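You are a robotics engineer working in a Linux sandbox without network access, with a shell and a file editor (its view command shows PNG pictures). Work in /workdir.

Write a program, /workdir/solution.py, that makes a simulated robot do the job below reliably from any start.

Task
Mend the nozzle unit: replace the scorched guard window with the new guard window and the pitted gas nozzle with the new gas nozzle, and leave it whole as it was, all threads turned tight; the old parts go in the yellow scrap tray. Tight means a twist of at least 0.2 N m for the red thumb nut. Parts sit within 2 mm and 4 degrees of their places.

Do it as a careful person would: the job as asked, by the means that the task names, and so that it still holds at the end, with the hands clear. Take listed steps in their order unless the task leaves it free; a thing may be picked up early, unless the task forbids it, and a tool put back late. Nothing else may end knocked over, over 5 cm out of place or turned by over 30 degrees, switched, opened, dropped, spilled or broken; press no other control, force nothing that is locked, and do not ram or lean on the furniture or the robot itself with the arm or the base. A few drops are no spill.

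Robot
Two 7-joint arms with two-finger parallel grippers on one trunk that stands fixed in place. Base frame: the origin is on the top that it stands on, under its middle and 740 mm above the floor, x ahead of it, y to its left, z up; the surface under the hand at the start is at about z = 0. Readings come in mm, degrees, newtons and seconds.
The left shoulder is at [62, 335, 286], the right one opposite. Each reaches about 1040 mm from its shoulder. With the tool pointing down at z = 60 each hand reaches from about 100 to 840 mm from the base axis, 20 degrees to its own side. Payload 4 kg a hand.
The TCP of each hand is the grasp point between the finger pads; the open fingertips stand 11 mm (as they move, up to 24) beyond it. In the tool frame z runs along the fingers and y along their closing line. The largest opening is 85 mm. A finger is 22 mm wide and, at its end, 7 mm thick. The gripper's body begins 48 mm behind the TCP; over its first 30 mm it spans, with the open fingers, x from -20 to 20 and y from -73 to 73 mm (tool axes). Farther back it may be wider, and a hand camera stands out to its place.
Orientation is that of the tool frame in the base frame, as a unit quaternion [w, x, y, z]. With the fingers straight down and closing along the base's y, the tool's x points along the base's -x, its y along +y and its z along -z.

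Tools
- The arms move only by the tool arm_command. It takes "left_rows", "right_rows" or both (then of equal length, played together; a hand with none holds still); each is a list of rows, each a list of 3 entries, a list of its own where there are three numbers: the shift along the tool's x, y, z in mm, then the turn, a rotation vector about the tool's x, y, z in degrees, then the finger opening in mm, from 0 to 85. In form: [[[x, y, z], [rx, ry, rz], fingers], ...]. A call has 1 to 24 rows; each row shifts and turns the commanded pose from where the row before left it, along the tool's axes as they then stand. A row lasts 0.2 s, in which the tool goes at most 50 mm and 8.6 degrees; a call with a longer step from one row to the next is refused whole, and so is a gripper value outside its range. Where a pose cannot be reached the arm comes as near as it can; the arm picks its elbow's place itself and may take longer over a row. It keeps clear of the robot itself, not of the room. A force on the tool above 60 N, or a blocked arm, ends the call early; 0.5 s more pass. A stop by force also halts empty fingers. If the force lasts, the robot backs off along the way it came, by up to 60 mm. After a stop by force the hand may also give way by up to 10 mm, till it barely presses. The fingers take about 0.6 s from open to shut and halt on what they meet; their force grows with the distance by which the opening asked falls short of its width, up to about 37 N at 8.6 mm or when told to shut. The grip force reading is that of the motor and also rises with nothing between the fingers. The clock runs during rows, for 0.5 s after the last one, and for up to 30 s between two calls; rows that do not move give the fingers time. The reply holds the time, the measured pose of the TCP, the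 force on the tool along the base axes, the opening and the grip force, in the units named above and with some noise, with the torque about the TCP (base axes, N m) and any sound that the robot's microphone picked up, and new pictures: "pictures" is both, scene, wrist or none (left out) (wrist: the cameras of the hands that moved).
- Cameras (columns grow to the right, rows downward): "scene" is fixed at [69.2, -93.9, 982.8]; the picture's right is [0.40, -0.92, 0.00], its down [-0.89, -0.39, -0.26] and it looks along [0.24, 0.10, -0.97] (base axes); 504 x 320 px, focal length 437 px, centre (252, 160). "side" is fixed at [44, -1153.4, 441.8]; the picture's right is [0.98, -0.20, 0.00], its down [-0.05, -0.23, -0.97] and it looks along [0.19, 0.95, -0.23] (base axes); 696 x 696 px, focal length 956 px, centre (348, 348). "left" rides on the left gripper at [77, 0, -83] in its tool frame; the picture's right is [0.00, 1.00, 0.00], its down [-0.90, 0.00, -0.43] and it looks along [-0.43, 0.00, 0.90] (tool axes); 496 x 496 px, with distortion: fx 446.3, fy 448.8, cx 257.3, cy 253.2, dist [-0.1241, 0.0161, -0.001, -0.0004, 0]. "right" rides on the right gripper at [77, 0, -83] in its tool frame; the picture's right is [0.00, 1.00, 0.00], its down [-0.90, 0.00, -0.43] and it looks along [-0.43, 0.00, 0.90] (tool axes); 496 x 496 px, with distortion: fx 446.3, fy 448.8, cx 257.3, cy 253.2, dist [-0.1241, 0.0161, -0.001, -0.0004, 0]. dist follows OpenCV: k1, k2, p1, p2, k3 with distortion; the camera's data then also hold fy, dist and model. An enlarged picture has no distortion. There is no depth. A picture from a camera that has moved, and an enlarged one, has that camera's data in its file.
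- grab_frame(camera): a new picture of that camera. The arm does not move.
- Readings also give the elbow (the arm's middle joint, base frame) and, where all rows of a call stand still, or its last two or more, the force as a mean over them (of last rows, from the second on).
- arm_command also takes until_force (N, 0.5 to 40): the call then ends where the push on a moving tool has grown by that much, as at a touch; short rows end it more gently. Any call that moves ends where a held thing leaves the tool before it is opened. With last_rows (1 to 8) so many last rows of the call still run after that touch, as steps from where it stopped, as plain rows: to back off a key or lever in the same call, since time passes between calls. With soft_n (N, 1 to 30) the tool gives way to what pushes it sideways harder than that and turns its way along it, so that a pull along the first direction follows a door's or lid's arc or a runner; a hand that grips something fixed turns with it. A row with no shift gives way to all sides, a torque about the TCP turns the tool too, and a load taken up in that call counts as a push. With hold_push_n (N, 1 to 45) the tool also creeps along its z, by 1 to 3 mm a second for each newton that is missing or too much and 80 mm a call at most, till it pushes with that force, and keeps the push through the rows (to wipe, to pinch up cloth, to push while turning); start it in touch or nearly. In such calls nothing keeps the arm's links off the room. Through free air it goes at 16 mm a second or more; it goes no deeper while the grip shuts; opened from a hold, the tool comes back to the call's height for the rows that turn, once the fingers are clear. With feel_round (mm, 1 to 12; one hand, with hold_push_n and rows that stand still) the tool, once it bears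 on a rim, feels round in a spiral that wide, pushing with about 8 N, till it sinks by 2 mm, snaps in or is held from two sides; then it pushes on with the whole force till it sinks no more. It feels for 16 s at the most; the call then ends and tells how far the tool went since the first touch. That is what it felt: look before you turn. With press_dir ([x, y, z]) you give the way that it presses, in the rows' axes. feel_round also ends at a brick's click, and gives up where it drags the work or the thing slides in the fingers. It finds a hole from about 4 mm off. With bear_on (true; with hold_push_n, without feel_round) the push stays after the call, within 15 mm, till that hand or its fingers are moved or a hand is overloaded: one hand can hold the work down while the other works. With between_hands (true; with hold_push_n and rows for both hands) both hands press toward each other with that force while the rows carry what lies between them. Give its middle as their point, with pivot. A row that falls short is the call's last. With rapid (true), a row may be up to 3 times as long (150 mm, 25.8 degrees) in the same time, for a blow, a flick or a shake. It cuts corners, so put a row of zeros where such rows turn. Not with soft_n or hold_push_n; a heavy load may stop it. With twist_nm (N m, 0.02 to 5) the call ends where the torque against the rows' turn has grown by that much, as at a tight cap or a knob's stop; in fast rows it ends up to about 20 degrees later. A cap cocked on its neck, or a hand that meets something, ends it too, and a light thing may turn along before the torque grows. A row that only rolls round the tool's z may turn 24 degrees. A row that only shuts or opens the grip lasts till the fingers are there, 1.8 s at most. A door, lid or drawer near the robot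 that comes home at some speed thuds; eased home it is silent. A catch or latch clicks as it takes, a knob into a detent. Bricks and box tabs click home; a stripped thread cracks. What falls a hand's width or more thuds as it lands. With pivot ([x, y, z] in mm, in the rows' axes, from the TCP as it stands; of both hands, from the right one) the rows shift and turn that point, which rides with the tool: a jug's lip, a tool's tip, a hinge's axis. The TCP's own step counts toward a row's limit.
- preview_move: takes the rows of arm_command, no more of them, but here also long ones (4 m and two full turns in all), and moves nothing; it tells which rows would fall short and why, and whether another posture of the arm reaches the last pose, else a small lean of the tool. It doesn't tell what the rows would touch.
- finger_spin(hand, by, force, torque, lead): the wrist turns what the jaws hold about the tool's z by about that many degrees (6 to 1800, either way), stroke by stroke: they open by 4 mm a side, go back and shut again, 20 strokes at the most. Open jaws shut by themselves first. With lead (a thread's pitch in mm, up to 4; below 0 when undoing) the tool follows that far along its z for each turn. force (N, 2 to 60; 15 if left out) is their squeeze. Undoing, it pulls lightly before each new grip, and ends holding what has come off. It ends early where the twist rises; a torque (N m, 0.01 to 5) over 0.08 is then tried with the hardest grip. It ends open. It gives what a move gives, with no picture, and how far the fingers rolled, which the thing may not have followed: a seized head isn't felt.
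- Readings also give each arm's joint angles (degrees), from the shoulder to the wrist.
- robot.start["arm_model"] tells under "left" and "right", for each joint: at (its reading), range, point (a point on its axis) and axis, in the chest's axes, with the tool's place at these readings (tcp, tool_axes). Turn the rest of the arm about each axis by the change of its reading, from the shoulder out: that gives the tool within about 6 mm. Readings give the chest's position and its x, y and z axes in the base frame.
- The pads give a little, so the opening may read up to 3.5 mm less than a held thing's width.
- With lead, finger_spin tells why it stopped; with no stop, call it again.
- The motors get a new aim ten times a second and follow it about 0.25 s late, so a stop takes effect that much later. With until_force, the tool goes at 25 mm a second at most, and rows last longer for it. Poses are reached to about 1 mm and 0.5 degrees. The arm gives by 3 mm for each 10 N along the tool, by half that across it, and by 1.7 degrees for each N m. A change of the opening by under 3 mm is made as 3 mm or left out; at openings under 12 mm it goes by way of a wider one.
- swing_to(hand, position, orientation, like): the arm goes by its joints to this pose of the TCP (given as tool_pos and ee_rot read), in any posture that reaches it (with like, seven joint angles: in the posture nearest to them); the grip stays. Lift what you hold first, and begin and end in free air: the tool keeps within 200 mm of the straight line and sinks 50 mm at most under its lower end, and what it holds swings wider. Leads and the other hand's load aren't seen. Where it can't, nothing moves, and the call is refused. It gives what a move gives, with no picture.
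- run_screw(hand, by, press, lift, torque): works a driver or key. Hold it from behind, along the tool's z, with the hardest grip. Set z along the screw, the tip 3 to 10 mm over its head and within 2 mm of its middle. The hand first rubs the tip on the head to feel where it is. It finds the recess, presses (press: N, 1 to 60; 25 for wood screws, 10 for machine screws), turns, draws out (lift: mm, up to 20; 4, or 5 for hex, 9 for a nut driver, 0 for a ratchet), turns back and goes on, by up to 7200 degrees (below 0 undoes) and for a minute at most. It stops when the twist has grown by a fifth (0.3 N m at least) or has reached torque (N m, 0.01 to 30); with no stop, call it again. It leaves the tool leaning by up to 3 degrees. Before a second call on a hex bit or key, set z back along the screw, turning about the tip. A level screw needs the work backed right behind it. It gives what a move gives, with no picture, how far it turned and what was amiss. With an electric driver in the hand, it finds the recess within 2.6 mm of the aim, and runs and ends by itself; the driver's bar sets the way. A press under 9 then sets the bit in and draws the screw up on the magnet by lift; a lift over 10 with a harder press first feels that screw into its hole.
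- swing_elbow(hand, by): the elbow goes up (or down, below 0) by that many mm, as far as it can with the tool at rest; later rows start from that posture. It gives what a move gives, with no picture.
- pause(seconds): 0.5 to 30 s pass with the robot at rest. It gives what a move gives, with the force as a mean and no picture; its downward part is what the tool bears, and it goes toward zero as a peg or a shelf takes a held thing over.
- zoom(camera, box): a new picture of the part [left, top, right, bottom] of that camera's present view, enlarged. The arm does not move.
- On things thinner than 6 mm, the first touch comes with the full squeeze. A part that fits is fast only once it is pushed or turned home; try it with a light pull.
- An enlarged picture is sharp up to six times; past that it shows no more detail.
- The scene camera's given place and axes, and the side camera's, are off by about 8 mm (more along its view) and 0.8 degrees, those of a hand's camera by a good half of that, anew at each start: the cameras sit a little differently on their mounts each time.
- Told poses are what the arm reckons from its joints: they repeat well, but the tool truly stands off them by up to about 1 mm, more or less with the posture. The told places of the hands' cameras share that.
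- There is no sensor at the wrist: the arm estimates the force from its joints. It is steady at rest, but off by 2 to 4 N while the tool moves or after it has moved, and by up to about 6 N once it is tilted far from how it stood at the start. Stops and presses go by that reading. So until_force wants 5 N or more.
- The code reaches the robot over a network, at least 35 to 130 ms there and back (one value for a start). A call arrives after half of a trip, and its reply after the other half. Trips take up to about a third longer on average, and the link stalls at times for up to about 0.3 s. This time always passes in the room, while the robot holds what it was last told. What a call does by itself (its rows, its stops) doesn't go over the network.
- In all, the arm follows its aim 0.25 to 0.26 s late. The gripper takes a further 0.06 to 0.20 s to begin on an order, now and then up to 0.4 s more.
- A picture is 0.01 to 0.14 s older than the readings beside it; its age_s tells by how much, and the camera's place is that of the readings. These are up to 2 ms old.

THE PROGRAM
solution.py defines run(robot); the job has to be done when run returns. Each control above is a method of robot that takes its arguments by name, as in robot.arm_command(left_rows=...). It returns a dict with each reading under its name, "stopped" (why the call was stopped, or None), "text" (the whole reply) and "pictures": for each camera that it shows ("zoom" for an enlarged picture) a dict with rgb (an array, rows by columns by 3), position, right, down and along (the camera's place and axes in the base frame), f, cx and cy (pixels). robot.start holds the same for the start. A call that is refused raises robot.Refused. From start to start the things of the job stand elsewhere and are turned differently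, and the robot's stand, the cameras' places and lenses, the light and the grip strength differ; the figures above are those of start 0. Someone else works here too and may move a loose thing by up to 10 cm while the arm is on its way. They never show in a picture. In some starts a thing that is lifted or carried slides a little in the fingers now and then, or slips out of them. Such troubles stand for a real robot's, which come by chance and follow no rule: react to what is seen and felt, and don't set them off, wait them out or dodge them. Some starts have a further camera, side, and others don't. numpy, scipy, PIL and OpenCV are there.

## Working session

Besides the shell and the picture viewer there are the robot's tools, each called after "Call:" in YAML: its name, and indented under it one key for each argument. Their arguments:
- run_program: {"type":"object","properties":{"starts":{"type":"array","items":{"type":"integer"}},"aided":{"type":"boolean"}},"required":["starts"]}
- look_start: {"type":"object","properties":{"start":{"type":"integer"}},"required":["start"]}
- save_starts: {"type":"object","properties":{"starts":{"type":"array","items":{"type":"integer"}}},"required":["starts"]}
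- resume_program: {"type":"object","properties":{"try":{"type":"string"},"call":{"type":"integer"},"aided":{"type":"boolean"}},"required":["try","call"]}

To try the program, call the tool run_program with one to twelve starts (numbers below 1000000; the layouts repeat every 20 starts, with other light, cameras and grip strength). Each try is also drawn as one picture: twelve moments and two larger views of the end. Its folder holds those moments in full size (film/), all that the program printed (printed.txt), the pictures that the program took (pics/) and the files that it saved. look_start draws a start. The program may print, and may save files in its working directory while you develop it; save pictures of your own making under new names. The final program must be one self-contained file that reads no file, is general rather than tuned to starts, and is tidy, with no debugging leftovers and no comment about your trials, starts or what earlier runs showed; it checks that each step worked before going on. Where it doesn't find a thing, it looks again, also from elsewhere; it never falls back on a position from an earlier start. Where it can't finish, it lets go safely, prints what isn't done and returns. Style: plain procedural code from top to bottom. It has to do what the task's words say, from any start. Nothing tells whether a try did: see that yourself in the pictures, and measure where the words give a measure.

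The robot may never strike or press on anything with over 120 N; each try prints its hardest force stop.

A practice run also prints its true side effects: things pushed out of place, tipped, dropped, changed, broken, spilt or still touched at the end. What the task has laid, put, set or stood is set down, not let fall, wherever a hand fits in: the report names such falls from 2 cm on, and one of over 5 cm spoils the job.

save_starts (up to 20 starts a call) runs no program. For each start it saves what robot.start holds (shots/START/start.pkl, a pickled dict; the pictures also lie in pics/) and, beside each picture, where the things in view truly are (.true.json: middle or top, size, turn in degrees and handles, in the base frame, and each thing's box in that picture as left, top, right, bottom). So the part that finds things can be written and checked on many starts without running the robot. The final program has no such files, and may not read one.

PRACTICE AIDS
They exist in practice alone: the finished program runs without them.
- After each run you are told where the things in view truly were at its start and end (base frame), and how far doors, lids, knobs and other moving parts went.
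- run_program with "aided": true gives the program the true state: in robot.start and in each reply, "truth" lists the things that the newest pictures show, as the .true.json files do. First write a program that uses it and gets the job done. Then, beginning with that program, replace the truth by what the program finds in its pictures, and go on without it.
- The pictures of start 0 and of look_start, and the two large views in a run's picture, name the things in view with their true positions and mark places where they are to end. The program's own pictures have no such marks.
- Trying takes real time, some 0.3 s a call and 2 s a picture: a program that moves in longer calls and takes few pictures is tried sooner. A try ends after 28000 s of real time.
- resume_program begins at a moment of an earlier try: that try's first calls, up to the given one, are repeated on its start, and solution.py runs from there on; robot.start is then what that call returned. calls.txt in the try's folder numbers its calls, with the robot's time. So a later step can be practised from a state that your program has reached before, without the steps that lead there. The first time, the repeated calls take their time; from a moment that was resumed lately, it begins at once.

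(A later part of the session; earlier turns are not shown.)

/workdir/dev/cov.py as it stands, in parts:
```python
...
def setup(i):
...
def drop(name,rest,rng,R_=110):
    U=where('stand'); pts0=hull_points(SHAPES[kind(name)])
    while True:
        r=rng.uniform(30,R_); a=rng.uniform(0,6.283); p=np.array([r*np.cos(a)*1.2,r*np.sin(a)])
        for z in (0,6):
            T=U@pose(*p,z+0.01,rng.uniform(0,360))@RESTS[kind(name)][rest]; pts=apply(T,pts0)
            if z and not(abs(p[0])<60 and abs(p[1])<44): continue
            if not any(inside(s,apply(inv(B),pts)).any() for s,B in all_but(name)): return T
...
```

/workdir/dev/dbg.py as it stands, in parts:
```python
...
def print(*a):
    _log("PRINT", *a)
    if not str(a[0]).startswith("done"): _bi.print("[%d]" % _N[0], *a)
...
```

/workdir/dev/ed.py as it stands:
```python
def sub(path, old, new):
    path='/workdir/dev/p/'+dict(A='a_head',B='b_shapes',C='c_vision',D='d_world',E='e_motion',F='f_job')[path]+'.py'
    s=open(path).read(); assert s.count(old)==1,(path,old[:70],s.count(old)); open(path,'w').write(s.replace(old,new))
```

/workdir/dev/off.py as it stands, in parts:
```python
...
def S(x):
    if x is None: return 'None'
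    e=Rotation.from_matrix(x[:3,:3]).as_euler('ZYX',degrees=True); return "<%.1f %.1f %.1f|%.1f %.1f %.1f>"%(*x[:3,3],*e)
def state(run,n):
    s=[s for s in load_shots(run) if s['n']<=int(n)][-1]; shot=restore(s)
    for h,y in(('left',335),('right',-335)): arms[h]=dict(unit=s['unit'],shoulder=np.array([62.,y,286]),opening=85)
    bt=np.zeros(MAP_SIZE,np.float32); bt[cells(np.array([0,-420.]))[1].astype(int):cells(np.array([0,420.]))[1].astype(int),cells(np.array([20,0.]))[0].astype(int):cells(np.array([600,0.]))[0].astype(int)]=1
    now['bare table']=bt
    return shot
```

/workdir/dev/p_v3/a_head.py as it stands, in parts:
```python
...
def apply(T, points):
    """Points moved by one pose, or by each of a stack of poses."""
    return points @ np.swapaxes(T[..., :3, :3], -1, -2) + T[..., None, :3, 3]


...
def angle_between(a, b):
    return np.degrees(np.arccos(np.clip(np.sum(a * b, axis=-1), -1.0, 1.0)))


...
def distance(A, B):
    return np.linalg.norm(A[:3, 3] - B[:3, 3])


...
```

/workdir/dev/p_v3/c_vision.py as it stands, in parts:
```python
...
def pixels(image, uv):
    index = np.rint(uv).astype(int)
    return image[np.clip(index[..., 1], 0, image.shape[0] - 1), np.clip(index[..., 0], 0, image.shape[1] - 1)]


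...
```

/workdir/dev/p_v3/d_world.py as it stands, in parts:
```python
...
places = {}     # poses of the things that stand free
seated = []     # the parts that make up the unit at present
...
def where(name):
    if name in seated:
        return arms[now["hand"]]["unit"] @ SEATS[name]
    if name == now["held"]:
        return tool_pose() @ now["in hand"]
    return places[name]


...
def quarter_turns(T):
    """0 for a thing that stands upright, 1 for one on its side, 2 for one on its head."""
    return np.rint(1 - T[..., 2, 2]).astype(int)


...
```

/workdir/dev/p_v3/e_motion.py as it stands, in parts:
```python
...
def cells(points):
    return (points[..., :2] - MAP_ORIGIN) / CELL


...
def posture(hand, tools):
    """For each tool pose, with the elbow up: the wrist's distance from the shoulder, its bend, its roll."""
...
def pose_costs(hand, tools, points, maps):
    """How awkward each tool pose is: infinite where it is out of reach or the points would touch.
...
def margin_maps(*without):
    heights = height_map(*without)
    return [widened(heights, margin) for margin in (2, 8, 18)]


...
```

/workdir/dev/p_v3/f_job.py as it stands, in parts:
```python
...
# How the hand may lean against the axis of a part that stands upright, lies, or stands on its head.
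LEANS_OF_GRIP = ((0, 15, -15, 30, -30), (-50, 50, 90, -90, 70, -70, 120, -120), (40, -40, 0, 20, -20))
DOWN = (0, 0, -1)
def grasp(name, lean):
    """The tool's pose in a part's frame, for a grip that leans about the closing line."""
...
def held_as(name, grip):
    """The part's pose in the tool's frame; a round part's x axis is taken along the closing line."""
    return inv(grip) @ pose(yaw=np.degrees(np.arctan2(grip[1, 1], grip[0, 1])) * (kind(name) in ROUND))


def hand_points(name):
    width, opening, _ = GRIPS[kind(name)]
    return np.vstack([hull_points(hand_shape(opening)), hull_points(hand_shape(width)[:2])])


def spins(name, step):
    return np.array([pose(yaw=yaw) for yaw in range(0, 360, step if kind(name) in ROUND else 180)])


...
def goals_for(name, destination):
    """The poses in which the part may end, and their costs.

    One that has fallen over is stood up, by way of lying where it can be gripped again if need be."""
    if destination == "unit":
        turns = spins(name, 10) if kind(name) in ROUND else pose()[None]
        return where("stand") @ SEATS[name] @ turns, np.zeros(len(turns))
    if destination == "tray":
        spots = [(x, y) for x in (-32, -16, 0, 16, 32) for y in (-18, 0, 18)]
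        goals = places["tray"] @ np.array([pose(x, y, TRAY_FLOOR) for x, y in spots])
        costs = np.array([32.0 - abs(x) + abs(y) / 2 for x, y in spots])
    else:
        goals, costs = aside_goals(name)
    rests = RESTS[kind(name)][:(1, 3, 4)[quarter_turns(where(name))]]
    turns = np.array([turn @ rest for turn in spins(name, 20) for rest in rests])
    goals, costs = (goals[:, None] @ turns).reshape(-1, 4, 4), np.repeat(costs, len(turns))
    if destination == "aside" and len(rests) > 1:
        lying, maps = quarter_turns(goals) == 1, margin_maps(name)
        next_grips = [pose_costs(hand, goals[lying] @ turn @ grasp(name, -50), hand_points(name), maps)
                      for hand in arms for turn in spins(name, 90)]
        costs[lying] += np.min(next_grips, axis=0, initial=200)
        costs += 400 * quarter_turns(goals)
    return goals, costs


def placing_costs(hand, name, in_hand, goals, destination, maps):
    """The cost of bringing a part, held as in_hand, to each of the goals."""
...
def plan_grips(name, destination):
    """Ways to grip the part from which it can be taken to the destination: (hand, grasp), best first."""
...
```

```bash
cd /workdir; cat dev/build.py dev/ed.py dev/off.py dev/cov.py dev/dbg.py; cat dev/t22.py; cat /tmp/t.py; ls runs
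```

```text
import sys,glob
s=''.join(open(f).read() for f in sorted(glob.glob('/workdir/dev/p/*.py')))
if len(sys.argv)>1: s+=''.join(open('/workdir/dev/'+f).read() for f in sys.argv[1:])
open('/workdir/solution.py','w').write(s); print(len(s.split('\n')),'lines')
def sub(path, old, new):
    path='/workdir/dev/p/'+dict(A='a_head',B='b_shapes',C='c_vision',D='d_world',E='e_motion',F='f_job')[path]+'.py'
    s=open(path).read(); assert s.count(old)==1,(path,old[:70],s.count(old)); open(path,'w').write(s.replace(old,new))
import sys,pickle,json,glob,time
exec(''.join(open(f).read() for f in sorted(glob.glob('/workdir/dev/p/*.py'))))
from PIL import Image
np.set_printoptions(precision=2,suppress=True,linewidth=200)
def load_pic(path):
    d=json.load(open(path[:-4]+'.json')); d['rgb']=np.array(Image.open(path).convert('RGB')); return d
def load_shots(run): return pickle.load(open(f'/workdir/runs/{run}/shots.pkl','rb'))
def restore(s):
    p=dict(s['pic']); p['rgb']=cv2.imdecode(p['rgb'],-1); shot=make_shot(p,s['T']); shot.update(rgb=p['rgb'],tool=s['tool'],fingers=[(hand_shape(max(s['opening'],0))[:6],s['tool'])])
    places.clear(); places.update(s['places']); seated[:]=s['seated']; now.update({'hand':s['hand'],'held':s['held'],'in hand':s['in_hand']}); arms[s['hand']]=dict(unit=s['unit'])
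    T=s['tool']; now['reply']={s['hand']+'_tool_pos':T[:3,3],s['hand']+'_ee_rot':np.roll(Rotation.from_matrix(T[:3,:3]).as_quat(),1),s['hand']+'_opening':s['opening']}
    return shot
def draw(shot,pts=None,s=1,col=(0,255,0),im=None):
    if im is None: im=cv2.resize(shot['rgb'],None,fx=s,fy=s,interpolation=cv2.INTER_CUBIC)
    if pts is not None:
        for u,v in project(shot,pts): cv2.circle(im,(int(round((u+.5)*s-.5)),int(round((v+.5)*s-.5))),int(s>1.5),col,-1)
    return im
def save(ims,cols,out='/workdir/dev/a.png'):
    ims=list(ims)
    while len(ims)%cols: ims.append(ims[0]*0)
    Image.fromarray(np.vstack([np.hstack(ims[i:i+cols]) for i in range(0,len(ims),cols)])).save(out)
def S(x):
    if x is None: return 'None'
    e=Rotation.from_matrix(x[:3,:3]).as_euler('ZYX',degrees=True); return "<%.1f %.1f %.1f|%.1f %.1f %.1f>"%(*x[:3,3],*e)
def state(run,n):
    s=[s for s in load_shots(run) if s['n']<=int(n)][-1]; shot=restore(s)
    for h,y in(('left',335),('right',-335)): arms[h]=dict(unit=s['unit'],shoulder=np.array([62.,y,286]),opening=85)
    bt=np.zeros(MAP_SIZE,np.float32); bt[cells(np.array([0,-420.]))[1].astype(int):cells(np.array([0,420.]))[1].astype(int),cells(np.array([20,0.]))[0].astype(int):cells(np.array([600,0.]))[0].astype(int)]=1
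    now['bare table']=bt
    return shot
# coverage of recovery plans: python3 dev/cov.py NAME REST N layouts...
import sys
_args=sys.argv[1:]; sys.argv=sys.argv[:1]
exec(open('/workdir/dev/fake.py').read())
def setup(i):
    global TR,OUT
    st=pickle.load(open(f'/workdir/shots/{i}/start.pkl','rb')); TR={}; OUT=[]
    for f in sorted(glob.glob(f'/workdir/shots/{i}/pics/*.true.json')):
        for t in json.load(open(f))['things']:
            if 'centre' in t: TR[t['name']]=t
    now.clear(); arms.clear(); places.clear(); seated.clear(); robot=R(st)
    now.update({"robot": robot, "reply": robot.start, "hand": "right", "held": None, "scene shift": pose()})
    for hand in ("left", "right"):
        base = np.add(robot.start["arm_model"][hand]["point"][0], robot.start["chest position"])
        arms[hand] = dict(shoulder=np.r_[base[:2], robot.start["chest position"][2]], opening=85)
    survey()
def drop(name,rest,rng,R_=110):
    U=where('stand'); pts0=hull_points(SHAPES[kind(name)])
    while True:
        r=rng.uniform(30,R_); a=rng.uniform(0,6.283); p=np.array([r*np.cos(a)*1.2,r*np.sin(a)])
        for z in (0,6):
            T=U@pose(*p,z+0.01,rng.uniform(0,360))@RESTS[kind(name)][rest]; pts=apply(T,pts0)
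            if z and not(abs(p[0])<60 and abs(p[1])<44): continue
            if not any(inside(s,apply(inv(B),pts)).any() for s,B in all_but(name)): return T
if __name__=='__main__' and _args:
    name=_args[0].replace('_',' '); rest=int(_args[1]); N=int(_args[2]); tot=[]; img=np.full((500,600,3),255,np.uint8)
    for i in map(int,_args[3:]):
        setup(i); rng=np.random.default_rng(i); row=''
        order=['first nut','second nut','retainer','old nozzle','block','old window']
        for n in order[:order.index(name)+1 if name in order else 6]: seated.remove(n)
        for k in range(N):
            places[name]=drop(name,rest,rng,110 if kind(name) in ROUND else 150); t0=time.time()
            ok=2 if plan_grips(name,'aside') else 1 if ('plan_drag' in globals() and plan_drag(name)) else 0
            tot.append(ok); row+=str(ok); p=(inv(where('stand'))@places[name])[:2,3]
            cv2.circle(img,(int(300+1.6*p[0]),int(250-1.6*p[1])),4,[(0,0,255),(0,180,255),(0,160,0)][ok],-1)
        builtins.print(i,row,end=' | ')
    for part in SHAPES['stand'][:3]: cv2.polylines(img,[np.int32([300,250]+outline(part,0,3)[:,:2]*[1.6,-1.6])],True,(0,0,0))
    cv2.imwrite('/workdir/dev/a.png',img); builtins.print('\nnone/drag/grip',np.bincount(tot,minlength=3))


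# ================= debug wrapper (development only)
import time as _time, traceback as _tb, pickle as _pk, builtins as _bi
import warnings as _w; _w.simplefilter("ignore")
np.set_printoptions(precision=1, suppress=True, linewidth=250)
_LOG = open("log.txt", "w"); _D = [0]; _N = [0]; _TR = {}; _SHOTS = []
_NAMES = {"new window": "new guard window", "old window": "scorched guard window", "new nozzle": "new gas nozzle", "old nozzle": "pitted gas nozzle",
          "block": "cross jet block", "retainer": "nozzle retainer", "first nut": "red thumb nut", "second nut": "red thumb nut", "tray": "yellow scrap tray"}
def _log(*a):
    _LOG.write("%3d %6.1f " % (_N[0], now.get("reply", {}).get("t", 0)) + "  " * _D[0] + " ".join(map(str, a)) + "\n"); _LOG.flush()
def _s(x):
    if isinstance(x, np.ndarray) and x.shape == (4, 4):
        e = Rotation.from_matrix(x[:3, :3]).as_euler("ZYX", degrees=True)
        return "<%.1f %.1f %.1f|%.1f %.1f %.1f>" % (*x[:3, 3], *e)
    if isinstance(x, dict): return "shot"
    if isinstance(x, (tuple, list)): return "(" + ",".join(_s(y) for y in x[:6]) + (",..%d" % len(x) if len(x) > 6 else "") + ")"
    if isinstance(x, (float, np.floating)): return "%.2f" % x
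    return str(x)
def _truth(name, T):
    c = [t for t in _TR.get(_NAMES.get(name), []) if "centre" in t]
    if not c or T is None: return ""
    h = dict(HEIGHTS, tray=30)[kind(name)]; mid = apply(T, np.array([[0, 0, h / 2]]))[0]
    t = min(c, key=lambda t: np.linalg.norm(mid - t["centre"]))
    return "ERR %s yaw %.1f tilt %s" % (mid - t["centre"], 0 if kind(name) in ROUND else wrap(2 * (yaw_of(T) - t["yaw"])) / 2, t.get("tilt"))
def _trace(fname, enter=True, extra=None):
    f = globals()[fname]
    def g(*a, **k):
        if enter: _log(fname, *map(_s, a))
        _D[0] += 1; t0 = _time.process_time()
        try: r = f(*a, **k)
        finally: _D[0] -= 1
        _log("->" if enter else fname + " " + " ".join(_s(x) for x in a[:2]) + " ->", fname if enter else "", _s(r), extra(a, r) if extra else "", "" if enter else "cpu %.1f" % (_time.process_time() - t0))
        return r
    globals()[fname] = g
for _f in "bring drag_clear pick approach unscrew screw_on insert line_up set_down find park survey look_over lower_onto hover".split():
    if _f in globals(): _trace(_f)
_trace("measure", False, lambda a, r: _truth(a[1], r[0]) + " raw %.2f" % _FIT[0])
_trace("spot", False, lambda a, r: _s(places.get(a[1])) + _truth(a[1], places.get(a[1])))
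_trace("calibrate", True, lambda a, r: _s(inv(arms[a[0]]["told mount"]) @ arms[a[0]].get("mount", np.eye(4))) + _s(arms[a[0]]["unit"]))
_trace("remeasure_unit", False, lambda a, r: _s(where("stand")) + " raw %.2f" % _FIT[0])
_trace("measure_held", False, lambda a, r: _s(inv(now["in hand"])))
_trace("take", False, lambda a, r: _s(inv(now["in hand"])))
for _f in "spot_unit plan_grips still_there on_thread back_in_seat travel".split():
    if _f in globals(): _trace(_f, False)
_FIT = [0]; _fe = fit_edges
def fit_edges(*a, **k):
    r = _fe(*a, **k); _FIT[0] = r[1]; return r
_look = look
def look(*a, **k):
    shot = _look(*a, **k)
    _SHOTS.append(dict(n=_N[0], hand=now["hand"], T=shot["T"], tool=shot["tool"], opening=reading("opening"), held=now["held"], in_hand=now.get("in hand"),
                       places=dict(places), seated=list(seated), unit=arms[now["hand"]].get("unit"), truth=dict(_TR),
                       pic=dict(now["reply"]["pictures"][now["hand"]], rgb=cv2.imencode(".png", now["reply"]["pictures"][now["hand"]]["rgb"])[1])))
    return shot
def print(*a):
    _log("PRINT", *a)
    if not str(a[0]).startswith("done"): _bi.print("[%d]" % _N[0], *a)
class _Robot:
    def __init__(s, r): s.r = r; s.start = r.start; s.Refused = r.Refused; s.note(r.start)
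    def note(s, r):
        new = {}
        for t in r.get("truth") or []: new.setdefault(t["name"], []).append(t)
        _TR.update(new)
    def __getattr__(s, name):
        def call(**k):
            _N[0] += 1
            r = getattr(s.r, name)(**k); s.note(r); h = now["hand"]
            if name == "preview_move":
                if "every row is in reach" not in r["text"]: _log("* preview", r["text"][:400])
            elif h + "_tool_pos" in r:
                now["reply"] = r; rows = k.get(h + "_rows", [])
                _log("*", h[0].upper(), name[:9], len(rows), {a: b for a, b in k.items() if "rows" not in a and a not in ("hand", "position", "orientation")} or "", _s(tool_pose()),
                     "o %.1f" % r[h + "_opening"], "F", np.array(r[h + "_force"]), "Tz %.2f" % r[h + "_wrist_torque"][2], "j7 %.0f" % r[h + "_joint angles"][6], "el %.0f,%.0f,%.0f" % tuple(r[h + "_elbow"]),
                     "STOP " + str(r["stopped"]) if r["stopped"] else "", " / ".join(l for l in r["text"].split("\n") if any(w in l.lower() for w in ("sound", "heard", "short", "thud", "crack", "felt", "rolled")))[:300])
            else: _log("*", name)
            return r
        return call
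_run = run
def run(robot):
    try: _run(_Robot(robot))
    except Exception:
        _log(_tb.format_exc()); _bi.print(_tb.format_exc()[-700:])
    _bi.print("t=%.0f calls=%d cpu=%.0f" % (now["reply"]["t"], _N[0], _time.process_time()))
    _pk.dump(_SHOTS, open("shots.pkl", "wb"))
# merits of hand-camera measures at unusual rests, true against false, from logs
import re,glob,sys,collections,numpy as np
D=collections.defaultdict(list)
for d in sorted(sum([glob.glob(f'/workdir/runs/{r}_start*') for r in sys.argv[1:]],[])):
    L=open(d+'/log.txt').read().split('\n'); scene=False; ms={}
    for l in L:
        if '* grab_frame' in l: scene=True
        elif re.search(r'\* [LR] ',l): scene=False
        m=re.search(r'measure shot (.*) -> \((<.*>),(\S+)\)',l)
        if m: ms[m[2]]=float(m[3])
        m=re.search(r'spot shot (.*) -> True (<\S+ \S+ \S+\|(\S+) (\S+) (\S+)>)ERR \[(.*)\] yaw \S+ tilt (\S+)',l)
        if m and not scene and m[2] in ms:
            e=np.linalg.norm(np.array(m[6].split(),float)); tilt=np.degrees(np.arccos(np.cos(np.radians(float(m[4])))*np.cos(np.radians(float(m[5])))))
            D[(m[1].replace('first ','').replace('second ',''),'usual' if tilt<45 else 'other','ok' if e<6 else 'BAD')].append(ms[m[2]])
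for k in sorted(D): v=np.sort(D[k]); print(k,len(v),v[:7],v[-4:])
exec(open('/workdir/dev/off.py').read())
shot=state('017_start11',572); name='new nozzle'; print(S(places[name]))
T=where(name); maps=margin_maps(name); goals,gc=goals_for(name,'aside'); q=quarter_turns(goals)
print('goal costs',[gc[q==k].min() for k in (0,1)])
for lean in (-50,50,90,-90):
  for hand in arms:
    grasps=spins(name,10)@grasp(name,lean); tools=T@grasps; c=pose_costs(hand,tools,hand_points(name),maps); c[np.abs(tools[:,2,1])>.36]=np.inf; k=c.argmin()
    pl=placing_costs(hand,name,held_as(name,grasps[k]),goals,'aside',maps)
    print(lean,hand,c.min(),S(tools[k]),[np.min((gc+pl)[q==j]) for j in (0,1)])
002_start0
003_start0
004_start0
005_start0
005_start20
005_start40
006_start100
006_start120
006_start140
006_start160
006_start180
006_start200
006_start220
006_start240
006_start260
006_start280
006_start60
006_start80
007_start0
007_start20
008_start0
008_start1
008_start2
008_start3
009_start0
009_start1
009_start2
009_start3
010_start10
010_start11
010_start12
010_start13
010_start14
010_start16
010_start4
010_start5
010_start6
010_start7
010_start8
010_start9
011_start12
011_start15
011_start16
011_start17
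011_start18
011_start19
011_start4
011_start5
011_start6
011_start7
011_start8
011_start9
012_start0
012_start1
012_start10
012_start11
012_start2
012_start3
013_start12
013_start13
013_start4
013_start5
013_start6
013_start7
013_start8
013_start9
014_start0
014_start13
014_start16
014_start2
014_start3
014_start5
014_start8
014_start9
015_start13
015_start16
015_start2
015_start7
015_start8
015_start9
016_start1
016_start12
016_start16
016_start3
016_start5
016_start9
017_start0
017_start11
017_start14
017_start16
017_start3
017_start4
017_start7
017_start9
```

```bash
cd /workdir; cat dev/inj.py dev/inj_b.py dev/ev.py dev/lg.sh dev/sk.sh dev/fake.py dev/t19.py dev/t21.py; nproc; free -g
```

```text
# ================= fault injection (development only): opens the fingers on the way, to exercise the recovery
_RNG = []; _PLAN = {}
_play = play; _bring = bring
def bring(name, destination):
    if not _RNG: _RNG.append(np.random.default_rng(int(abs(where("stand")[0, 3] * 1000))))
    _PLAN.clear()
    if _RNG[0].random() < _P.get(kind(name), 0): _PLAN["share"] = _RNG[0].uniform(0.05, 1)
    return _bring(name, destination)
_travel = travel
def travel(goal, then=None):
    _PLAN["on"] = bool(now["held"])
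    try: return _travel(goal, then)
    finally: _PLAN["on"] = False
def play(poses, **options):
    if _PLAN.get("on") and "share" in _PLAN and now["held"]:
        k = max(1, int(min(len(poses), 21) * _PLAN.pop("share"))); h = now["hand"]; z = [0, 0, 0]
        rows = rows_through(poses[:k + 2]) + [[z, z, 0]]
        for row in rows[k - 1:]: row[2] = min(reading("opening") + 8, 85)
        now["robot"].arm_command(**{h + "_rows": rows})
        _log("PRINT INJECT", now["held"], _s(poses[k - 1] @ now["in hand"]))
        now["robot"].arm_command(**{h + "_rows": [[z, z, 0]]})
        raise Slipped
    return _play(poses, **options)
_find = find
def find(name):
    if len([1 for l in open("log.txt") if "PRINT done" in l]) >= len(STEPS): raise RuntimeError("end of test")
    _find(name)
_P = dict(block=1, nozzle=1, window=1)
STEPS[10:] = []
import sys,re,glob,numpy as np
for d in sorted(glob.glob(f'/workdir/runs/{sys.argv[1]}_start*'),key=lambda d:int(d.split('start')[1])):
    L=open(d+'/log.txt').read().split('\n'); ev=[]; el=[]; name=''; spins=[]; dest=''; ndone=0
    for l in L:
        w=l.split()
        if len(w)<3: continue
        if w[2]=='bring': name=''.join(x[:3] for x in w[3:-1]); dest=w[-1]
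        if 'PRINT done' in l: ndone+=1
        m=re.search(r'el (-?\d+),(-?\d+),(-?\d+)',l)
        if m: el.append(int(m[3]))
        t=None
        if re.search(r'-> (approach|insert|set_down|screw_on|calibrate|lower_onto|lift_off) False',l): t=w[3][:5]+'F'
        if 'feel_round' in l: t='feel'
        if w[2]=='take' and abs(float(l.split('|')[1].split()[1]))>35: t='flip'
        if '* preview' in l: t='short'
        if w[2]=='find' and ndone<12: t='find'
        if 'PRINT' in l and 'done' not in l: t='"'+' '.join(w[3:7])+'"'
        if 'measure_held' in l and 'False' in l: t='heldF'
        if 'back_in_seat' in l and 'False' in l and dest=='unit' and ndone<12: t='seatF'
        if 'STOP' in l and not re.search('changed by as much|twist at the wrist|felt|feel',l): t='STOP:'+l.split('STOP')[1].split(':',1)[-1][:30]
        if 'heard' in l: t=(t or '')+'+'+l.split('heard:')[1][:8].strip()
        if 'finger_sp' in l:
            m=re.search(r'rolled: (-?[\d.]+)',l); spins.append((m[1][:-2] if m else '?')+('T' if 'twist at' in l else '-'))
        if t: ev.append(f'{w[0]}:{name}:{t}')
    print(d.split('_')[-1],'el',min(el),'spin',','.join(spins),'|',' '.join(ev)[:int(sys.argv[2]) if len(sys.argv)>2 else 420])
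#!/bin/bash
# usage: lg.sh run from to  -- compact log
awk -v a=$2 -v b=$3 '$1>=a && $1<=b' runs/$1/log.txt | grep -v -E "travel <.*True|still_there.*True|remeasure_unit|-> (park|bring|hover|lower_onto True|approach True|pick True|set_down True)|pictures| park$|swing_elb|plan_grips|PRINT done" | sed -E 's/arm_comma //; s/ +/ /g; s/cpu [0-9.]+//; s/\x27//g; s/STOP stopped in row ([0-9]+) \((left|right) hand\): the force on the tool changed by as much.*/TOUCH\1/; s/ (-?179\.[0-9]|-?180\.0)>/>/g; s/until_force/uf/; s/^ ?([0-9]+) [0-9.]+/\1/' | cut -c1-${4:-170}
#!/bin/bash
# usage: sk.sh run from to name -- skeleton of a log
awk -v a=$2 -v b=$3 '$1>=a && $1<=b' runs/$1/log.txt | grep -E "PRINT|spot shot $4|plan_grips|-> (approach|set_down|screw_on|unscrew|insert|hover|lower_onto) |drag_clear|\* preview|STOP|out of reach|heard" | grep -v -E "changed by as much|felt|-> drag" | sed -E 's/arm_comma //; s/ +/ /g; s/cpu [0-9.]+//; s/\x27//g; s/^ ?([0-9]+) [0-9.]+/\1/; s/(plan_grips [a-z]+ [a-z]* ?[a-z]+ -> \(\([a-z]+,<[^>]*>).*/\1/' | cut -c1-${5:-150}
import sys,pickle,json,glob,time
exec(''.join(open(f).read() for f in sorted(glob.glob('/workdir/dev/p/*.py'))))
np.set_printoptions(precision=0,suppress=True,linewidth=200)
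class R:
    class Refused(Exception): pass
    def __init__(s,st):
        s.start=st; s.r=dict(st,stopped=None); s.t=0; s.calls=0; s.pics=0; s.T={}
        for h in('left','right'):
            q=st[h+'_ee_rot']; T=pose(*st[h+'_tool_pos']); T[:3,:3]=Rotation.from_quat([*q[1:],q[0]]).as_matrix(); s.T[h]=T
    def preview_move(s,**k): return dict(text='every row is in reach')
    def finger_spin(s,**k): return dict(s.r,stopped="twist")
    def swing_elbow(s,**k): return s.r
    def swing_to(s,**k): return s.r
    def arm_command(s,left_rows=None,right_rows=None,until_force=None,**k):
        h='left' if left_rows else 'right'; rows=left_rows or right_rows; s.calls+=1; s.t+=0.7; stop=None
        assert len(rows)<=24
        for p,r,o in rows:
            assert np.linalg.norm(p)<=50 and (np.linalg.norm(r)<=8.6 or (r[0]==0==r[1] and abs(r[2])<=24)),(p,r)
            D=pose(*p); D[:3,:3]=Rotation.from_rotvec(r,degrees=True).as_matrix(); s.T[h]=s.T[h]@D; s.t+=0.2
            d,b,ro=posture(h,s.T[h][None])
            if not(250<d[0]<730 and b[0]<116 and abs(ro[0])<172): print('     !! reach',h,s.T[h][:3,3],d,b,ro)
        T=s.T[h]; j=list(s.r[h+'_joint angles']); j[6]=posture(h,T[None])[2][0]*(1 if h=='right' else -1)
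        s.r=dict(s.r); s.r.update({h+'_tool_pos':T[:3,3].copy(),h+'_ee_rot':np.roll(Rotation.from_matrix(T[:3,:3]).as_quat(),1),h+'_joint angles':j,h+'_opening':max(o,W[0]),h+'_wrist_torque':[0,0,.3]})
        return s.r
W=[26]
def look(): now['robot'].pics+=1; return dict(tool=tool_pose())
def still_there(sh,n,s): return True
def measure_held(s): return True
def remeasure_unit(s): pass
def back_in_seat(s,n):
    if places[n][2,3]<50: return False
    del places[n]; seated.append(n); return True
def find(n): pass
def on_thread():
    C[0]+=1; return now['held'] is not None or C[0]%4!=0
C=[0]
_ap=approach
def approach(name,hand,grip):
    W[0]=GRIPS[kind(name)][0]-1; C[0]=0; r=_ap(name,hand,grip); T=tool_pose(); e=Rotation.from_matrix(T[:3,:3]).as_euler('ZYX',degrees=True)
    OUT.append(f"{name[:5]}{name[-3:]} {hand[0].upper()} {e[0]:.0f}/{e[1]:.0f}"); return r
_lg=let_go
def let_go(G):
    n=now['held']; T=tool_pose(); _lg(G)
    OUT[-1]+=f">{places[n][0,3]:.0f},{places[n][1,3]:.0f} {yaw_of(T):.0f}"
def calibrate(hand,g):
    use(hand); views,costs=views_of(hand,[*g[:2,3],70],225); rolls=posture(hand,views)[2]
    for roll in sorted((-115, 0, 115), key=lambda roll: roll * (1 if hand == "left" else -1)):
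        k=np.argmin(np.abs(rolls-roll)+1e3*np.isinf(costs)); travel(views[k])
        if abs(rolls[k]-roll)>15: print('   calib roll',hand,roll,rolls[k])
    return True
def look_at_scene():
    park(); p=now['robot'].start['pictures']['scene']; return make_shot(p,camera_pose(p))
def spot_unit(*a): t=TR['nozzle retainer']; return pose(*t['centre'][:2],yaw=t['yaw'])
_spot=spot
def spot(shot,name,*a,**k):
    if name=='tray' and name in places: return True
    t=TR.get({'leaflet':'nozzle unit leaflet','tray':'yellow scrap tray','new window':'new guard window','new nozzle':'new gas nozzle'}[name])
    if t is None: return _spot(shot,name,*a,**k)
    places[name]=pose(*t['centre'][:2],yaw=t['yaw'])@(pose(0,-29.5,132.5,roll=63) if name=='leaflet' else pose()); return True
_lo=lower_onto
def lower_onto(g): move(g@inv(now['in hand'])); return True
import builtins
def print(*a):
    if not str(a[0]).startswith('done'): builtins.print(*a)
for i in map(int,sys.argv[1:]):
    st=pickle.load(open(f'/workdir/shots/{i}/start.pkl','rb')); TR={}; OUT=[]
    for f in sorted(glob.glob(f'/workdir/shots/{i}/pics/*.true.json')):
        for t in json.load(open(f))['things']:
            if 'centre' in t: TR[t['name']]=t
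    now.clear(); arms.clear(); places.clear(); seated.clear(); r=R(st); t0=time.time(); run(r)
    print(i,f't={r.t:.0f} calls={r.calls} pics={r.pics} cpu={time.time()-t0:.0f}',' | '.join(OUT))
# spot a part in given shots, compare with the truth
exec(open('/workdir/dev/off.py').read())
N={"new window": "new guard window", "old window": "scorched guard window", "new nozzle": "new gas nozzle", "old nozzle": "pitted gas nozzle","block": "cross jet block", "retainer": "nozzle retainer", "first nut": "red thumb nut", "second nut": "red thumb nut"}
ims=[]
for a in sys.argv[2:]:
    name=sys.argv[1]; run,n=a.split(':'); s=[s for s in load_shots(run) if s['n']<=int(n)][-1]; shot=state(run,n); t0=time.time()
    ok=spot(shot,name,places[name][:2,3],260); T=places[name]; mid=apply(T,np.array([[0,0,HEIGHTS[kind(name)]/2]]))[0]
    t=min([t for t in s['truth'].get(N[name],[]) if 'centre' in t],key=lambda t:np.linalg.norm(mid-t['centre']))
    print(a,ok,S(T),'err',mid-t['centre'],'tilt %.0f'%angle_between(T[:3,2],(0,0,1)),t['tilt'],'merit %.2f'%measure_resting(shot,name,T,1)[1],'cpu %.1f'%(time.time()-t0))
    ims.append(draw(shot,visible_edges(shot,[(SHAPES[kind(name)],T)],all_but(name)+shot['fingers'])[0]))
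save(ims,min(4,len(ims)))
# block: right against flipped hypothesis
exec(open('/workdir/dev/off.py').read())
import os
for run in sys.argv[1:]:
  for d in sorted(glob.glob(f'/workdir/runs/{run}_start*')):
    run_=os.path.basename(d); out=[]
    for s in load_shots(run_):
        tr=[t for t in s['truth'].get('cross jet block',[]) if 'centre' in t]
        if 'block' not in s['places'] or not tr or abs(tr[0]['centre'][2]-13)>1.5: continue
        t=tr[0]
        if np.linalg.norm(s['places']['block'][:2,3]-t['centre'][:2])>8 or np.linalg.norm(s['tool'][:2,3]-t['centre'][:2])>70: continue
        shot=state(run_,s['n']); T=pose(*t['centre'][:2],0,t['yaw']); F=T@pose(z=26,roll=180)
        if t['tilt']>90: T,F=F,T
        m=[measure(shot,'block',X,pose(*X[:3,3],yaw=yaw_of(X)),(3,3,0,2,0,0),(20,20,0,10,0,0))[1] for X in (T,F)]
        out.append('%s%d:%.2f%+.2f'%('i' if t['tilt']>90 else '',s['tool'][2,3],m[0],m[0]-m[1]))
    print(run_,' '.join(out[:14]))
2
               total        used        free      shared  buff/cache   available
Mem:               3           0           2           0           0           3
Swap:              0           0           0
```

```bash
cd /workdir; cat > /tmp/t2.py <<'E'
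exec(open('/workdir/dev/off.py').read())
shot=state('017_start11',572); name='new nozzle'; print(S(places[name]))
T=where(name); maps=margin_maps(name)
for lean in (-50,50):
  for hand in arms:
    grasps=spins(name,10)@grasp(name,lean); tools=T@grasps
    k=np.argmin(tools[:,2,2]); print(lean,hand,S(tools[k]),tools[k,2,2],[x[k] for x in posture(hand,tools)], apply(tools[k],hand_points(name))[:,2].min())
    P=apply(tools[k],hand_points(name)); print((P[:,2]<pixels(maps[0],cells(P))).sum())
goals,gc=goals_for(name,'aside'); q=quarter_turns(goals); lying=q==1
for hand in arms:
  for turn in spins(name,90):
    tools=goals[lying]@turn@grasp(name,-50)
    print(hand,tools[0,2,2],tools[1,2,2],pose_costs(hand,tools,hand_points(name),maps).min())
E
python3 /tmp/t2.py; python3 /tmp/t.py
```

```text
<347.4 -185.3 17.9|-40.0 0.0 -101.3>
-50 right <369.2 -159.3 25.7|50.0 51.3 180.0> -0.6252426563357052 [np.float64(590.6218851881262), np.float64(91.14953026250313), np.float64(7.781233611554468)] -11.350260054177504
90
-50 left <369.2 -159.3 25.7|50.0 51.3 180.0> -0.6252426563357052 [np.float64(560.2970488209203), np.float64(62.564133961243385), np.float64(40.378752624300134)] -11.350260054177504
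90
50 right <369.2 -159.3 25.7|-130.0 -51.3 -180.0> -0.6252426563357052 [np.float64(590.6218851881262), np.float64(91.14953026250313), np.float64(-172.21876638844554)] 2.2905863108117224
37
50 left <369.2 -159.3 25.7|-130.0 -51.3 -180.0> -0.6252426563357052 [np.float64(560.2970488209204), np.float64(62.564133961243385), np.float64(-139.62124737569985)] 2.2905863108117224
37
right 0.1259517536849416 0.12595175368494185 inf
right 0.8771461637055886 -0.6252426563357052 inf
right 0.12595175368494194 0.12595175368494152 inf
right -0.6252426563357052 0.8771461637055886 inf
left 0.1259517536849416 0.12595175368494185 inf
left 0.8771461637055886 -0.6252426563357052 inf
left 0.12595175368494194 0.12595175368494152 inf
left -0.6252426563357052 0.8771461637055886 inf
<347.4 -185.3 17.9|-40.0 0.0 -101.3>
goal costs [np.float64(45.0), np.float64(645.0)]
-50 right inf <356.3 -152.2 11.6|9.4 8.6 82.7> [np.float64(67.72600956617308), np.float64(inf)]
-50 left inf <356.3 -152.2 11.6|9.4 8.6 82.7> [np.float64(67.97529970619487), np.float64(inf)]
50 right inf <378.4 -170.7 11.6|-89.4 -8.6 82.7> [np.float64(inf), np.float64(668.3985716703945)]
50 left inf <378.4 -170.7 11.6|-89.4 -8.6 82.7> [np.float64(inf), np.float64(723.0873248957495)]
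90 right 24.75976097949706 <364.2 -170.3 32.3|-130.0 -11.3 170.0> [np.float64(inf), np.float64(647.688726346944)]
90 left 9.671198237644976 <361.7 -168.2 32.5|-130.0 -11.3 -180.0> [np.float64(inf), np.float64(648.8316873703307)]
-90 right 0.8818771409653215 <364.2 -170.3 32.3|50.0 11.3 -170.0> [np.float64(inf), np.float64(645.7073813775843)]
-90 left 7.799869574220499 <361.7 -168.2 32.5|50.0 11.3 180.0> [np.float64(inf), np.float64(645.244773722934)]
```

```bash
cd /workdir; python3 - <<'E'
exec(open('/workdir/dev/ed.py').read())
sub('F','(-50, 50, 90, -90, 70, -70, 120, -120)','(-50, -57, 43, 90, -90, 70, -70, 120, -120)')
sub('F','goals[lying] @ turn @ grasp(name, -50)','goals[lying] @ turn @ grasp(name, -57)')
E
cat > dev/chain.py <<'E'
# offline chain of regrips from a fallen pose: python3 dev/chain.py NAME REST N layouts...
import sys
_a=sys.argv[1:]; sys.argv=sys.argv[:1]
exec(open('/workdir/dev/cov.py').read())
name=_a[0].replace('_',' '); N=int(_a[2])
for rest in map(int,_a[1].split(',')):
  for i in map(int,_a[3:]):
    setup(i); rng=np.random.default_rng(i); row=[]
    order=['first nut','second nut','retainer','old nozzle','block','old window']
    for n in order[:order.index(name)+1 if name in order else 6]: seated.remove(n)
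    for k in range(N):
        while True:
            places[name]=drop(name,rest,rng,220)
            if distance(places[name],where('stand'))>140 and places[name][0,3]>150: break
        s=''
        for step in range(5):
            plans=plan_grips(name,'aside')
            if not plans: s+='X'; break
            hand,grip=plans[0]; ih=held_as(name,grip); goals,costs=goals_for(name,'aside')
            costs=costs+placing_costs(hand,name,ih,goals,'aside',margin_maps(name))
            places[name]=goals[costs.argmin()]; s+='%d>%d '%(angle_between(ih[:3,2],DOWN),quarter_turns(places[name]))
            if quarter_turns(places[name])==0: break
        row.append(s)
    builtins.print(name,rest,i,' | '.join(row))
E
for a in "new_nozzle 1" "first_nut 1,3" "new_window 1" "block 1,3,4"; do timeout 250 python3 dev/chain.py $a 3 3 11; done
```

```text
new nozzle 1 3 X | 57>0  | 90>1 57>0 
new nozzle 1 11 57>0  | 90>1 57>0  | 57>0 
first nut 1 3 X | 57>0  | X
first nut 1 11 57>0  | 90>1 57>0  | 90>1 57>0 
first nut 3 3 140>1 57>0  | 140>1 57>0  | X
first nut 3 11 140>1 43>0  | 140>1 43>0  | X
new window 1 3 X | 57>0  | X
new window 1 11 57>0  | 57>0  | 90>1 57>0 
block 1 3 43>0  | 57>0  | 90>1 57>0 
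block 1 11 57>0  | 57>0  | X
block 3 3 X | X | 140>1 57>0 
block 3 11 140>1 57>0  | X | 140>1 50>0 
block 4 3 X | X | X
block 4 11 X | X | X
```

```bash
cd /workdir; for a in "new_nozzle 1" "new_window 1" "first_nut 1"; do timeout 280 python3 dev/cov.py $a 10 3 11 6; done
```

```text
3 1211221121 | 11 1212121112 |      !! reach right [ 450. -304.  341.] [535.] [81.] [176.]
6 2122221121 | 
none/drag/grip [ 0 16 14]
3 1112122122 | 11 1211211221 |      !! reach right [ 450. -304.  341.] [535.] [81.] [176.]
6 2121222122 | 
none/drag/grip [ 0 14 16]
3 0122221222 | 11 0121121121 |      !! reach right [ 450. -304.  341.] [535.] [81.] [176.]
6 2121222112 | 
none/drag/grip [ 2 12 16]
```

```bash
cd /workdir; grep -h "spot shot" runs/017_start9/log.txt | head -20 | cut -c1-200; grep -h "measure shot new window" runs/017_start9/log.txt | grep -v None | cut -c1-200 | head -30
```

```text
  9   18.6   spot shot leaflet ->  True <536.3 201.8 132.5|-91.0 -0.0 63.0> cpu 1.2
 30   65.6   spot shot leaflet ->  True <540.2 197.2 132.5|-91.0 -0.0 63.0> cpu 1.3
 30   65.6   spot shot tray ->  True <219.3 -170.7 -0.0|-88.4 -0.0 -0.0>ERR [ 0.3  2.3 -0. ] yaw 0.6 tilt 0 cpu 0.5
 30   65.6   spot shot new window ->  True <383.1 106.2 0.0|-0.0 -0.0 -0.0>ERR [-2.9 -1.8  0. ] yaw 0.0 tilt 0 cpu 0.2
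 30   65.6   spot shot new nozzle ->  True <204.4 130.5 0.0|0.0 -0.0 -0.0>ERR [-2.6 -2.5  0. ] yaw 0.0 tilt 0 cpu 0.1
176  339.8     spot shot old nozzle ->  True <298.6 -48.0 17.9|-113.9 -0.0 -101.3>ERR [-4.9  3.4  0.1] yaw 0.0 tilt 102 cpu 3.1
179  345.7   spot shot tray ->  True <219.8 -172.7 0.0|-88.9 -0.0 -0.0>ERR [0.8 0.3 0. ] yaw 0.1 tilt 0 cpu 0.9
182  350.6   spot shot new window ->  True <386.0 109.8 -0.0|0.0 0.0 -0.0>ERR [-0.   1.8 -0. ] yaw 0.0 tilt 0 cpu 2.2
185  355.8   spot shot new nozzle ->  True <206.4 133.6 -0.0|0.0 0.0 0.0>ERR [-0.6  0.6 -0. ] yaw 0.0 tilt 0 cpu 5.2
188  364.1   spot shot first nut ->  True <351.0 -13.9 0.0|60.0 -0.0 0.0>ERR [-0.   1.1  0. ] yaw 0.0 tilt 0 cpu 1.4
191  369.1   spot shot second nut ->  True <184.0 257.2 -0.0|0.0 0.0 0.0>ERR [-0.   1.2 -0. ] yaw 0.0 tilt 0 cpu 1.3
194  374.0   spot shot retainer ->  True <210.5 -18.7 -0.0|-0.0 -0.0 -0.0>ERR [ 0.5  0.3 -0. ] yaw -0.0 tilt 0 cpu 4.3
198  382.7         spot shot old nozzle ->  False <298.0 -49.5 17.8|-110.9 -0.0 -101.3>ERR [-5.   3.1  0.1] yaw 0.0 tilt 102 cpu 3.3
200  388.1         spot shot old nozzle ->  True <304.3 -51.4 17.9|-112.9 0.0 -101.3>ERR [0.9 0.4 0.1] yaw 0.0 tilt 102 cpu 3.5
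240  446.0     spot shot block ->  True <313.2 342.7 0.0|164.9 -0.0 -0.0>ERR [-0.8  1.7  0. ] yaw -0.1 tilt 0 cpu 8.7
243  460.0   spot shot tray ->  True <220.1 -171.9 0.0|-88.8 -0.0 -0.0>ERR [1.1 1.1 0. ] yaw 0.2 tilt 0 cpu 1.0
246  464.8   spot shot new window ->  True <385.7 109.9 -0.0|0.0 -0.0 -0.0>ERR [-0.3  1.9 -0. ] yaw 0.0 tilt 0 cpu 2.7
249  470.5   spot shot new nozzle ->  True <206.1 133.6 -0.0|-0.0 0.0 0.0>ERR [-0.9  0.6 -0. ] yaw 0.0 tilt 0 cpu 4.9
252  478.5   spot shot first nut ->  True <350.6 -13.9 0.0|60.0 0.0 0.0>ERR [-0.4  1.1  0. ] yaw 0.0 tilt 0 cpu 1.8
255  484.2   spot shot second nut ->  True <183.7 256.9 0.0|0.0 0.0 -0.0>ERR [-0.3  0.9  0. ] yaw 0.0 tilt 0 cpu 1.5
 30   65.6     measure shot new window ->  (<383.1 106.2 0.0|-0.0 -0.0 -0.0>,1.41) ERR [-2.9 -1.8  0. ] yaw 0.0 tilt 0 raw 0.98 cpu 0.0
 30   65.6     measure shot new window ->  (<385.0 109.6 -0.0|0.0 0.0 -0.0>,1.41) ERR [-1.   1.6 -0. ] yaw 0.0 tilt 0 raw 0.95 cpu 0.0
 30   65.6     measure shot new window ->  (<384.3 105.4 -0.0|-0.0 -0.0 0.0>,1.41) ERR [-1.7 -2.6 -0. ] yaw 0.0 tilt 0 raw 0.95 cpu 0.0
182  350.6     measure shot new window ->  (<386.0 109.8 -0.0|0.0 0.0 -0.0>,1.55) ERR [-0.   1.8 -0. ] yaw 0.0 tilt 0 raw 0.95 cpu 0.1
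182  350.6     measure shot new window ->  (<386.4 115.2 -0.0|0.0 -0.0 0.0>,1.08) ERR [ 0.4  7.2 -0. ] yaw 0.0 tilt 0 raw 0.48 cpu 0.1
182  350.6     measure shot new window ->  (<384.7 104.6 -0.0|0.0 0.0 -0.0>,1.15) ERR [-1.3 -3.4 -0. ] yaw 0.0 tilt 0 raw 0.55 cpu 0.0
182  350.6     measure shot new window ->  (<391.2 104.2 21.0|74.2 -0.0 90.0>,1.16) ERR [11.9 -5.7 14. ] yaw 0.0 tilt 0 raw 0.56 cpu 0.1
182  350.6     measure shot new window ->  (<391.1 109.1 21.0|-12.4 0.0 90.0>,1.09) ERR [ 3.6 -5.8 14. ] yaw 0.0 tilt 0 raw 0.49 cpu 0.1
182  350.6     measure shot new window ->  (<387.3 113.3 21.0|21.1 0.0 90.0>,1.27) ERR [ 3.8 -1.2 14. ] yaw 0.0 tilt 0 raw 0.67 cpu 0.1
182  350.6     measure shot new window ->  (<395.0 105.1 21.0|-71.6 0.0 -90.0>,1.10) ERR [15.7 -0.7 14. ] yaw 0.0 tilt 0 raw 0.50 cpu 0.1
182  350.6     measure shot new window ->  (<395.2 104.8 21.0|60.9 0.0 -90.0>,1.09) ERR [ 3.1  0.2 14. ] yaw 0.0 tilt 0 raw 0.49 cpu 0.1
182  350.6     measure shot new window ->  (<393.8 111.8 21.0|-24.5 0.0 -90.0>,1.07) ERR [10.7 10.1 14. ] yaw 0.0 tilt 0 raw 0.47 cpu 0.1
182  350.6     measure shot new window ->  (<390.2 96.9 21.0|15.0 0.0 -90.0>,1.15) ERR [ 2.4 -4.3 14. ] yaw 0.0 tilt 0 raw 0.55 cpu 0.1
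246  464.8     measure shot new window ->  (<385.7 109.9 -0.0|0.0 -0.0 -0.0>,1.60) ERR [-0.3  1.9 -0. ] yaw 0.0 tilt 0 raw 1.00 cpu 0.0
246  464.8     measure shot new window ->  (<389.3 114.2 21.0|77.1 -0.0 90.0>,1.08) ERR [10.2  4.6 14. ] yaw 0.0 tilt 0 raw 0.48 cpu 0.1
246  464.8     measure shot new window ->  (<397.8 111.6 21.0|-88.0 0.0 90.0>,1.17) ERR [ 4.8  3.4 14. ] yaw 0.0 tilt 0 raw 0.57 cpu 0.1
246  464.8     measure shot new window ->  (<398.2 109.1 21.0|73.0 -0.0 -90.0>,1.17) ERR [ 5.5  3.1 14. ] yaw 0.0 tilt 0 raw 0.57 cpu 0.1
246  464.8     measure shot new window ->  (<391.9 110.7 21.0|-84.5 0.0 -90.0>,1.16) ERR [12.9  3.4 14. ] yaw 0.0 tilt 0 raw 0.56 cpu 0.1
246  464.8     measure shot new window ->  (<401.3 113.0 21.0|-11.1 0.0 -90.0>,1.09) ERR [16.7 11.8 14. ] yaw 0.0 tilt 0 raw 0.49 cpu 0.0
305  561.7     measure shot new window ->  (<386.3 110.0 -0.0|0.0 0.0 -0.0>,1.54) ERR [ 0.3  2.  -0. ] yaw 0.0 tilt 0 raw 0.94 cpu 0.0
305  561.7     measure shot new window ->  (<385.4 114.2 -0.0|0.0 0.0 -0.0>,1.26) ERR [-0.6  6.2 -0. ] yaw 0.0 tilt 0 raw 0.66 cpu 0.0
305  561.7     measure shot new window ->  (<387.1 106.0 21.0|38.6 0.0 90.0>,1.16) ERR [ 5.4 -7.5 14. ] yaw 0.0 tilt 0 raw 0.56 cpu 0.0
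305  561.7     measure shot new window ->  (<391.1 108.3 21.0|82.7 -0.0 90.0>,1.15) ERR [12.1 -0.6 14. ] yaw 0.0 tilt 0 raw 0.55 cpu 0.0
305  561.7     measure shot new window ->  (<388.9 104.9 21.0|-74.6 -0.0 90.0>,1.07) ERR [-3.9 -5.  14. ] yaw 0.0 tilt 0 raw 0.47 cpu 0.0
305  561.7     measure shot new window ->  (<392.7 107.7 21.0|-86.0 0.0 -90.0>,1.09) ERR [13.7  0.2 14. ] yaw 0.0 tilt 0 raw 0.49 cpu 0.0
305  561.7     measure shot new window ->  (<391.4 99.9 21.0|23.3 -0.0 -90.0>,1.19) ERR [ 2.6 -1.7 14. ] yaw 0.0 tilt 0 raw 0.59 cpu 0.0
305  561.7     measure shot new window ->  (<392.1 116.5 21.0|-85.3 0.0 -90.0>,1.06) ERR [13.1  9.1 14. ] yaw 0.0 tilt 0 raw 0.46 cpu 0.1
346  638.8         measure shot new window ->  (<386.2 109.0 -0.0|0.0 0.0 0.0>,1.53) ERR [ 0.2  1.  -0. ] yaw 0.0 tilt 0 raw 0.93 cpu 0.1
348  641.1         measure shot new window ->  (<386.3 109.3 -0.0|0.0 -0.0 -0.0>,1.50) ERR [ 0.3  1.3 -0. ] yaw 0.0 tilt 0 raw 0.90 cpu 0.1
350  643.6         measure shot new window ->  (<386.1 108.9 -0.0|-0.0 -0.0 -0.0>,1.55) ERR [ 0.1  0.9 -0. ] yaw 0.0 tilt 0 raw 0.95 cpu 0.1
```

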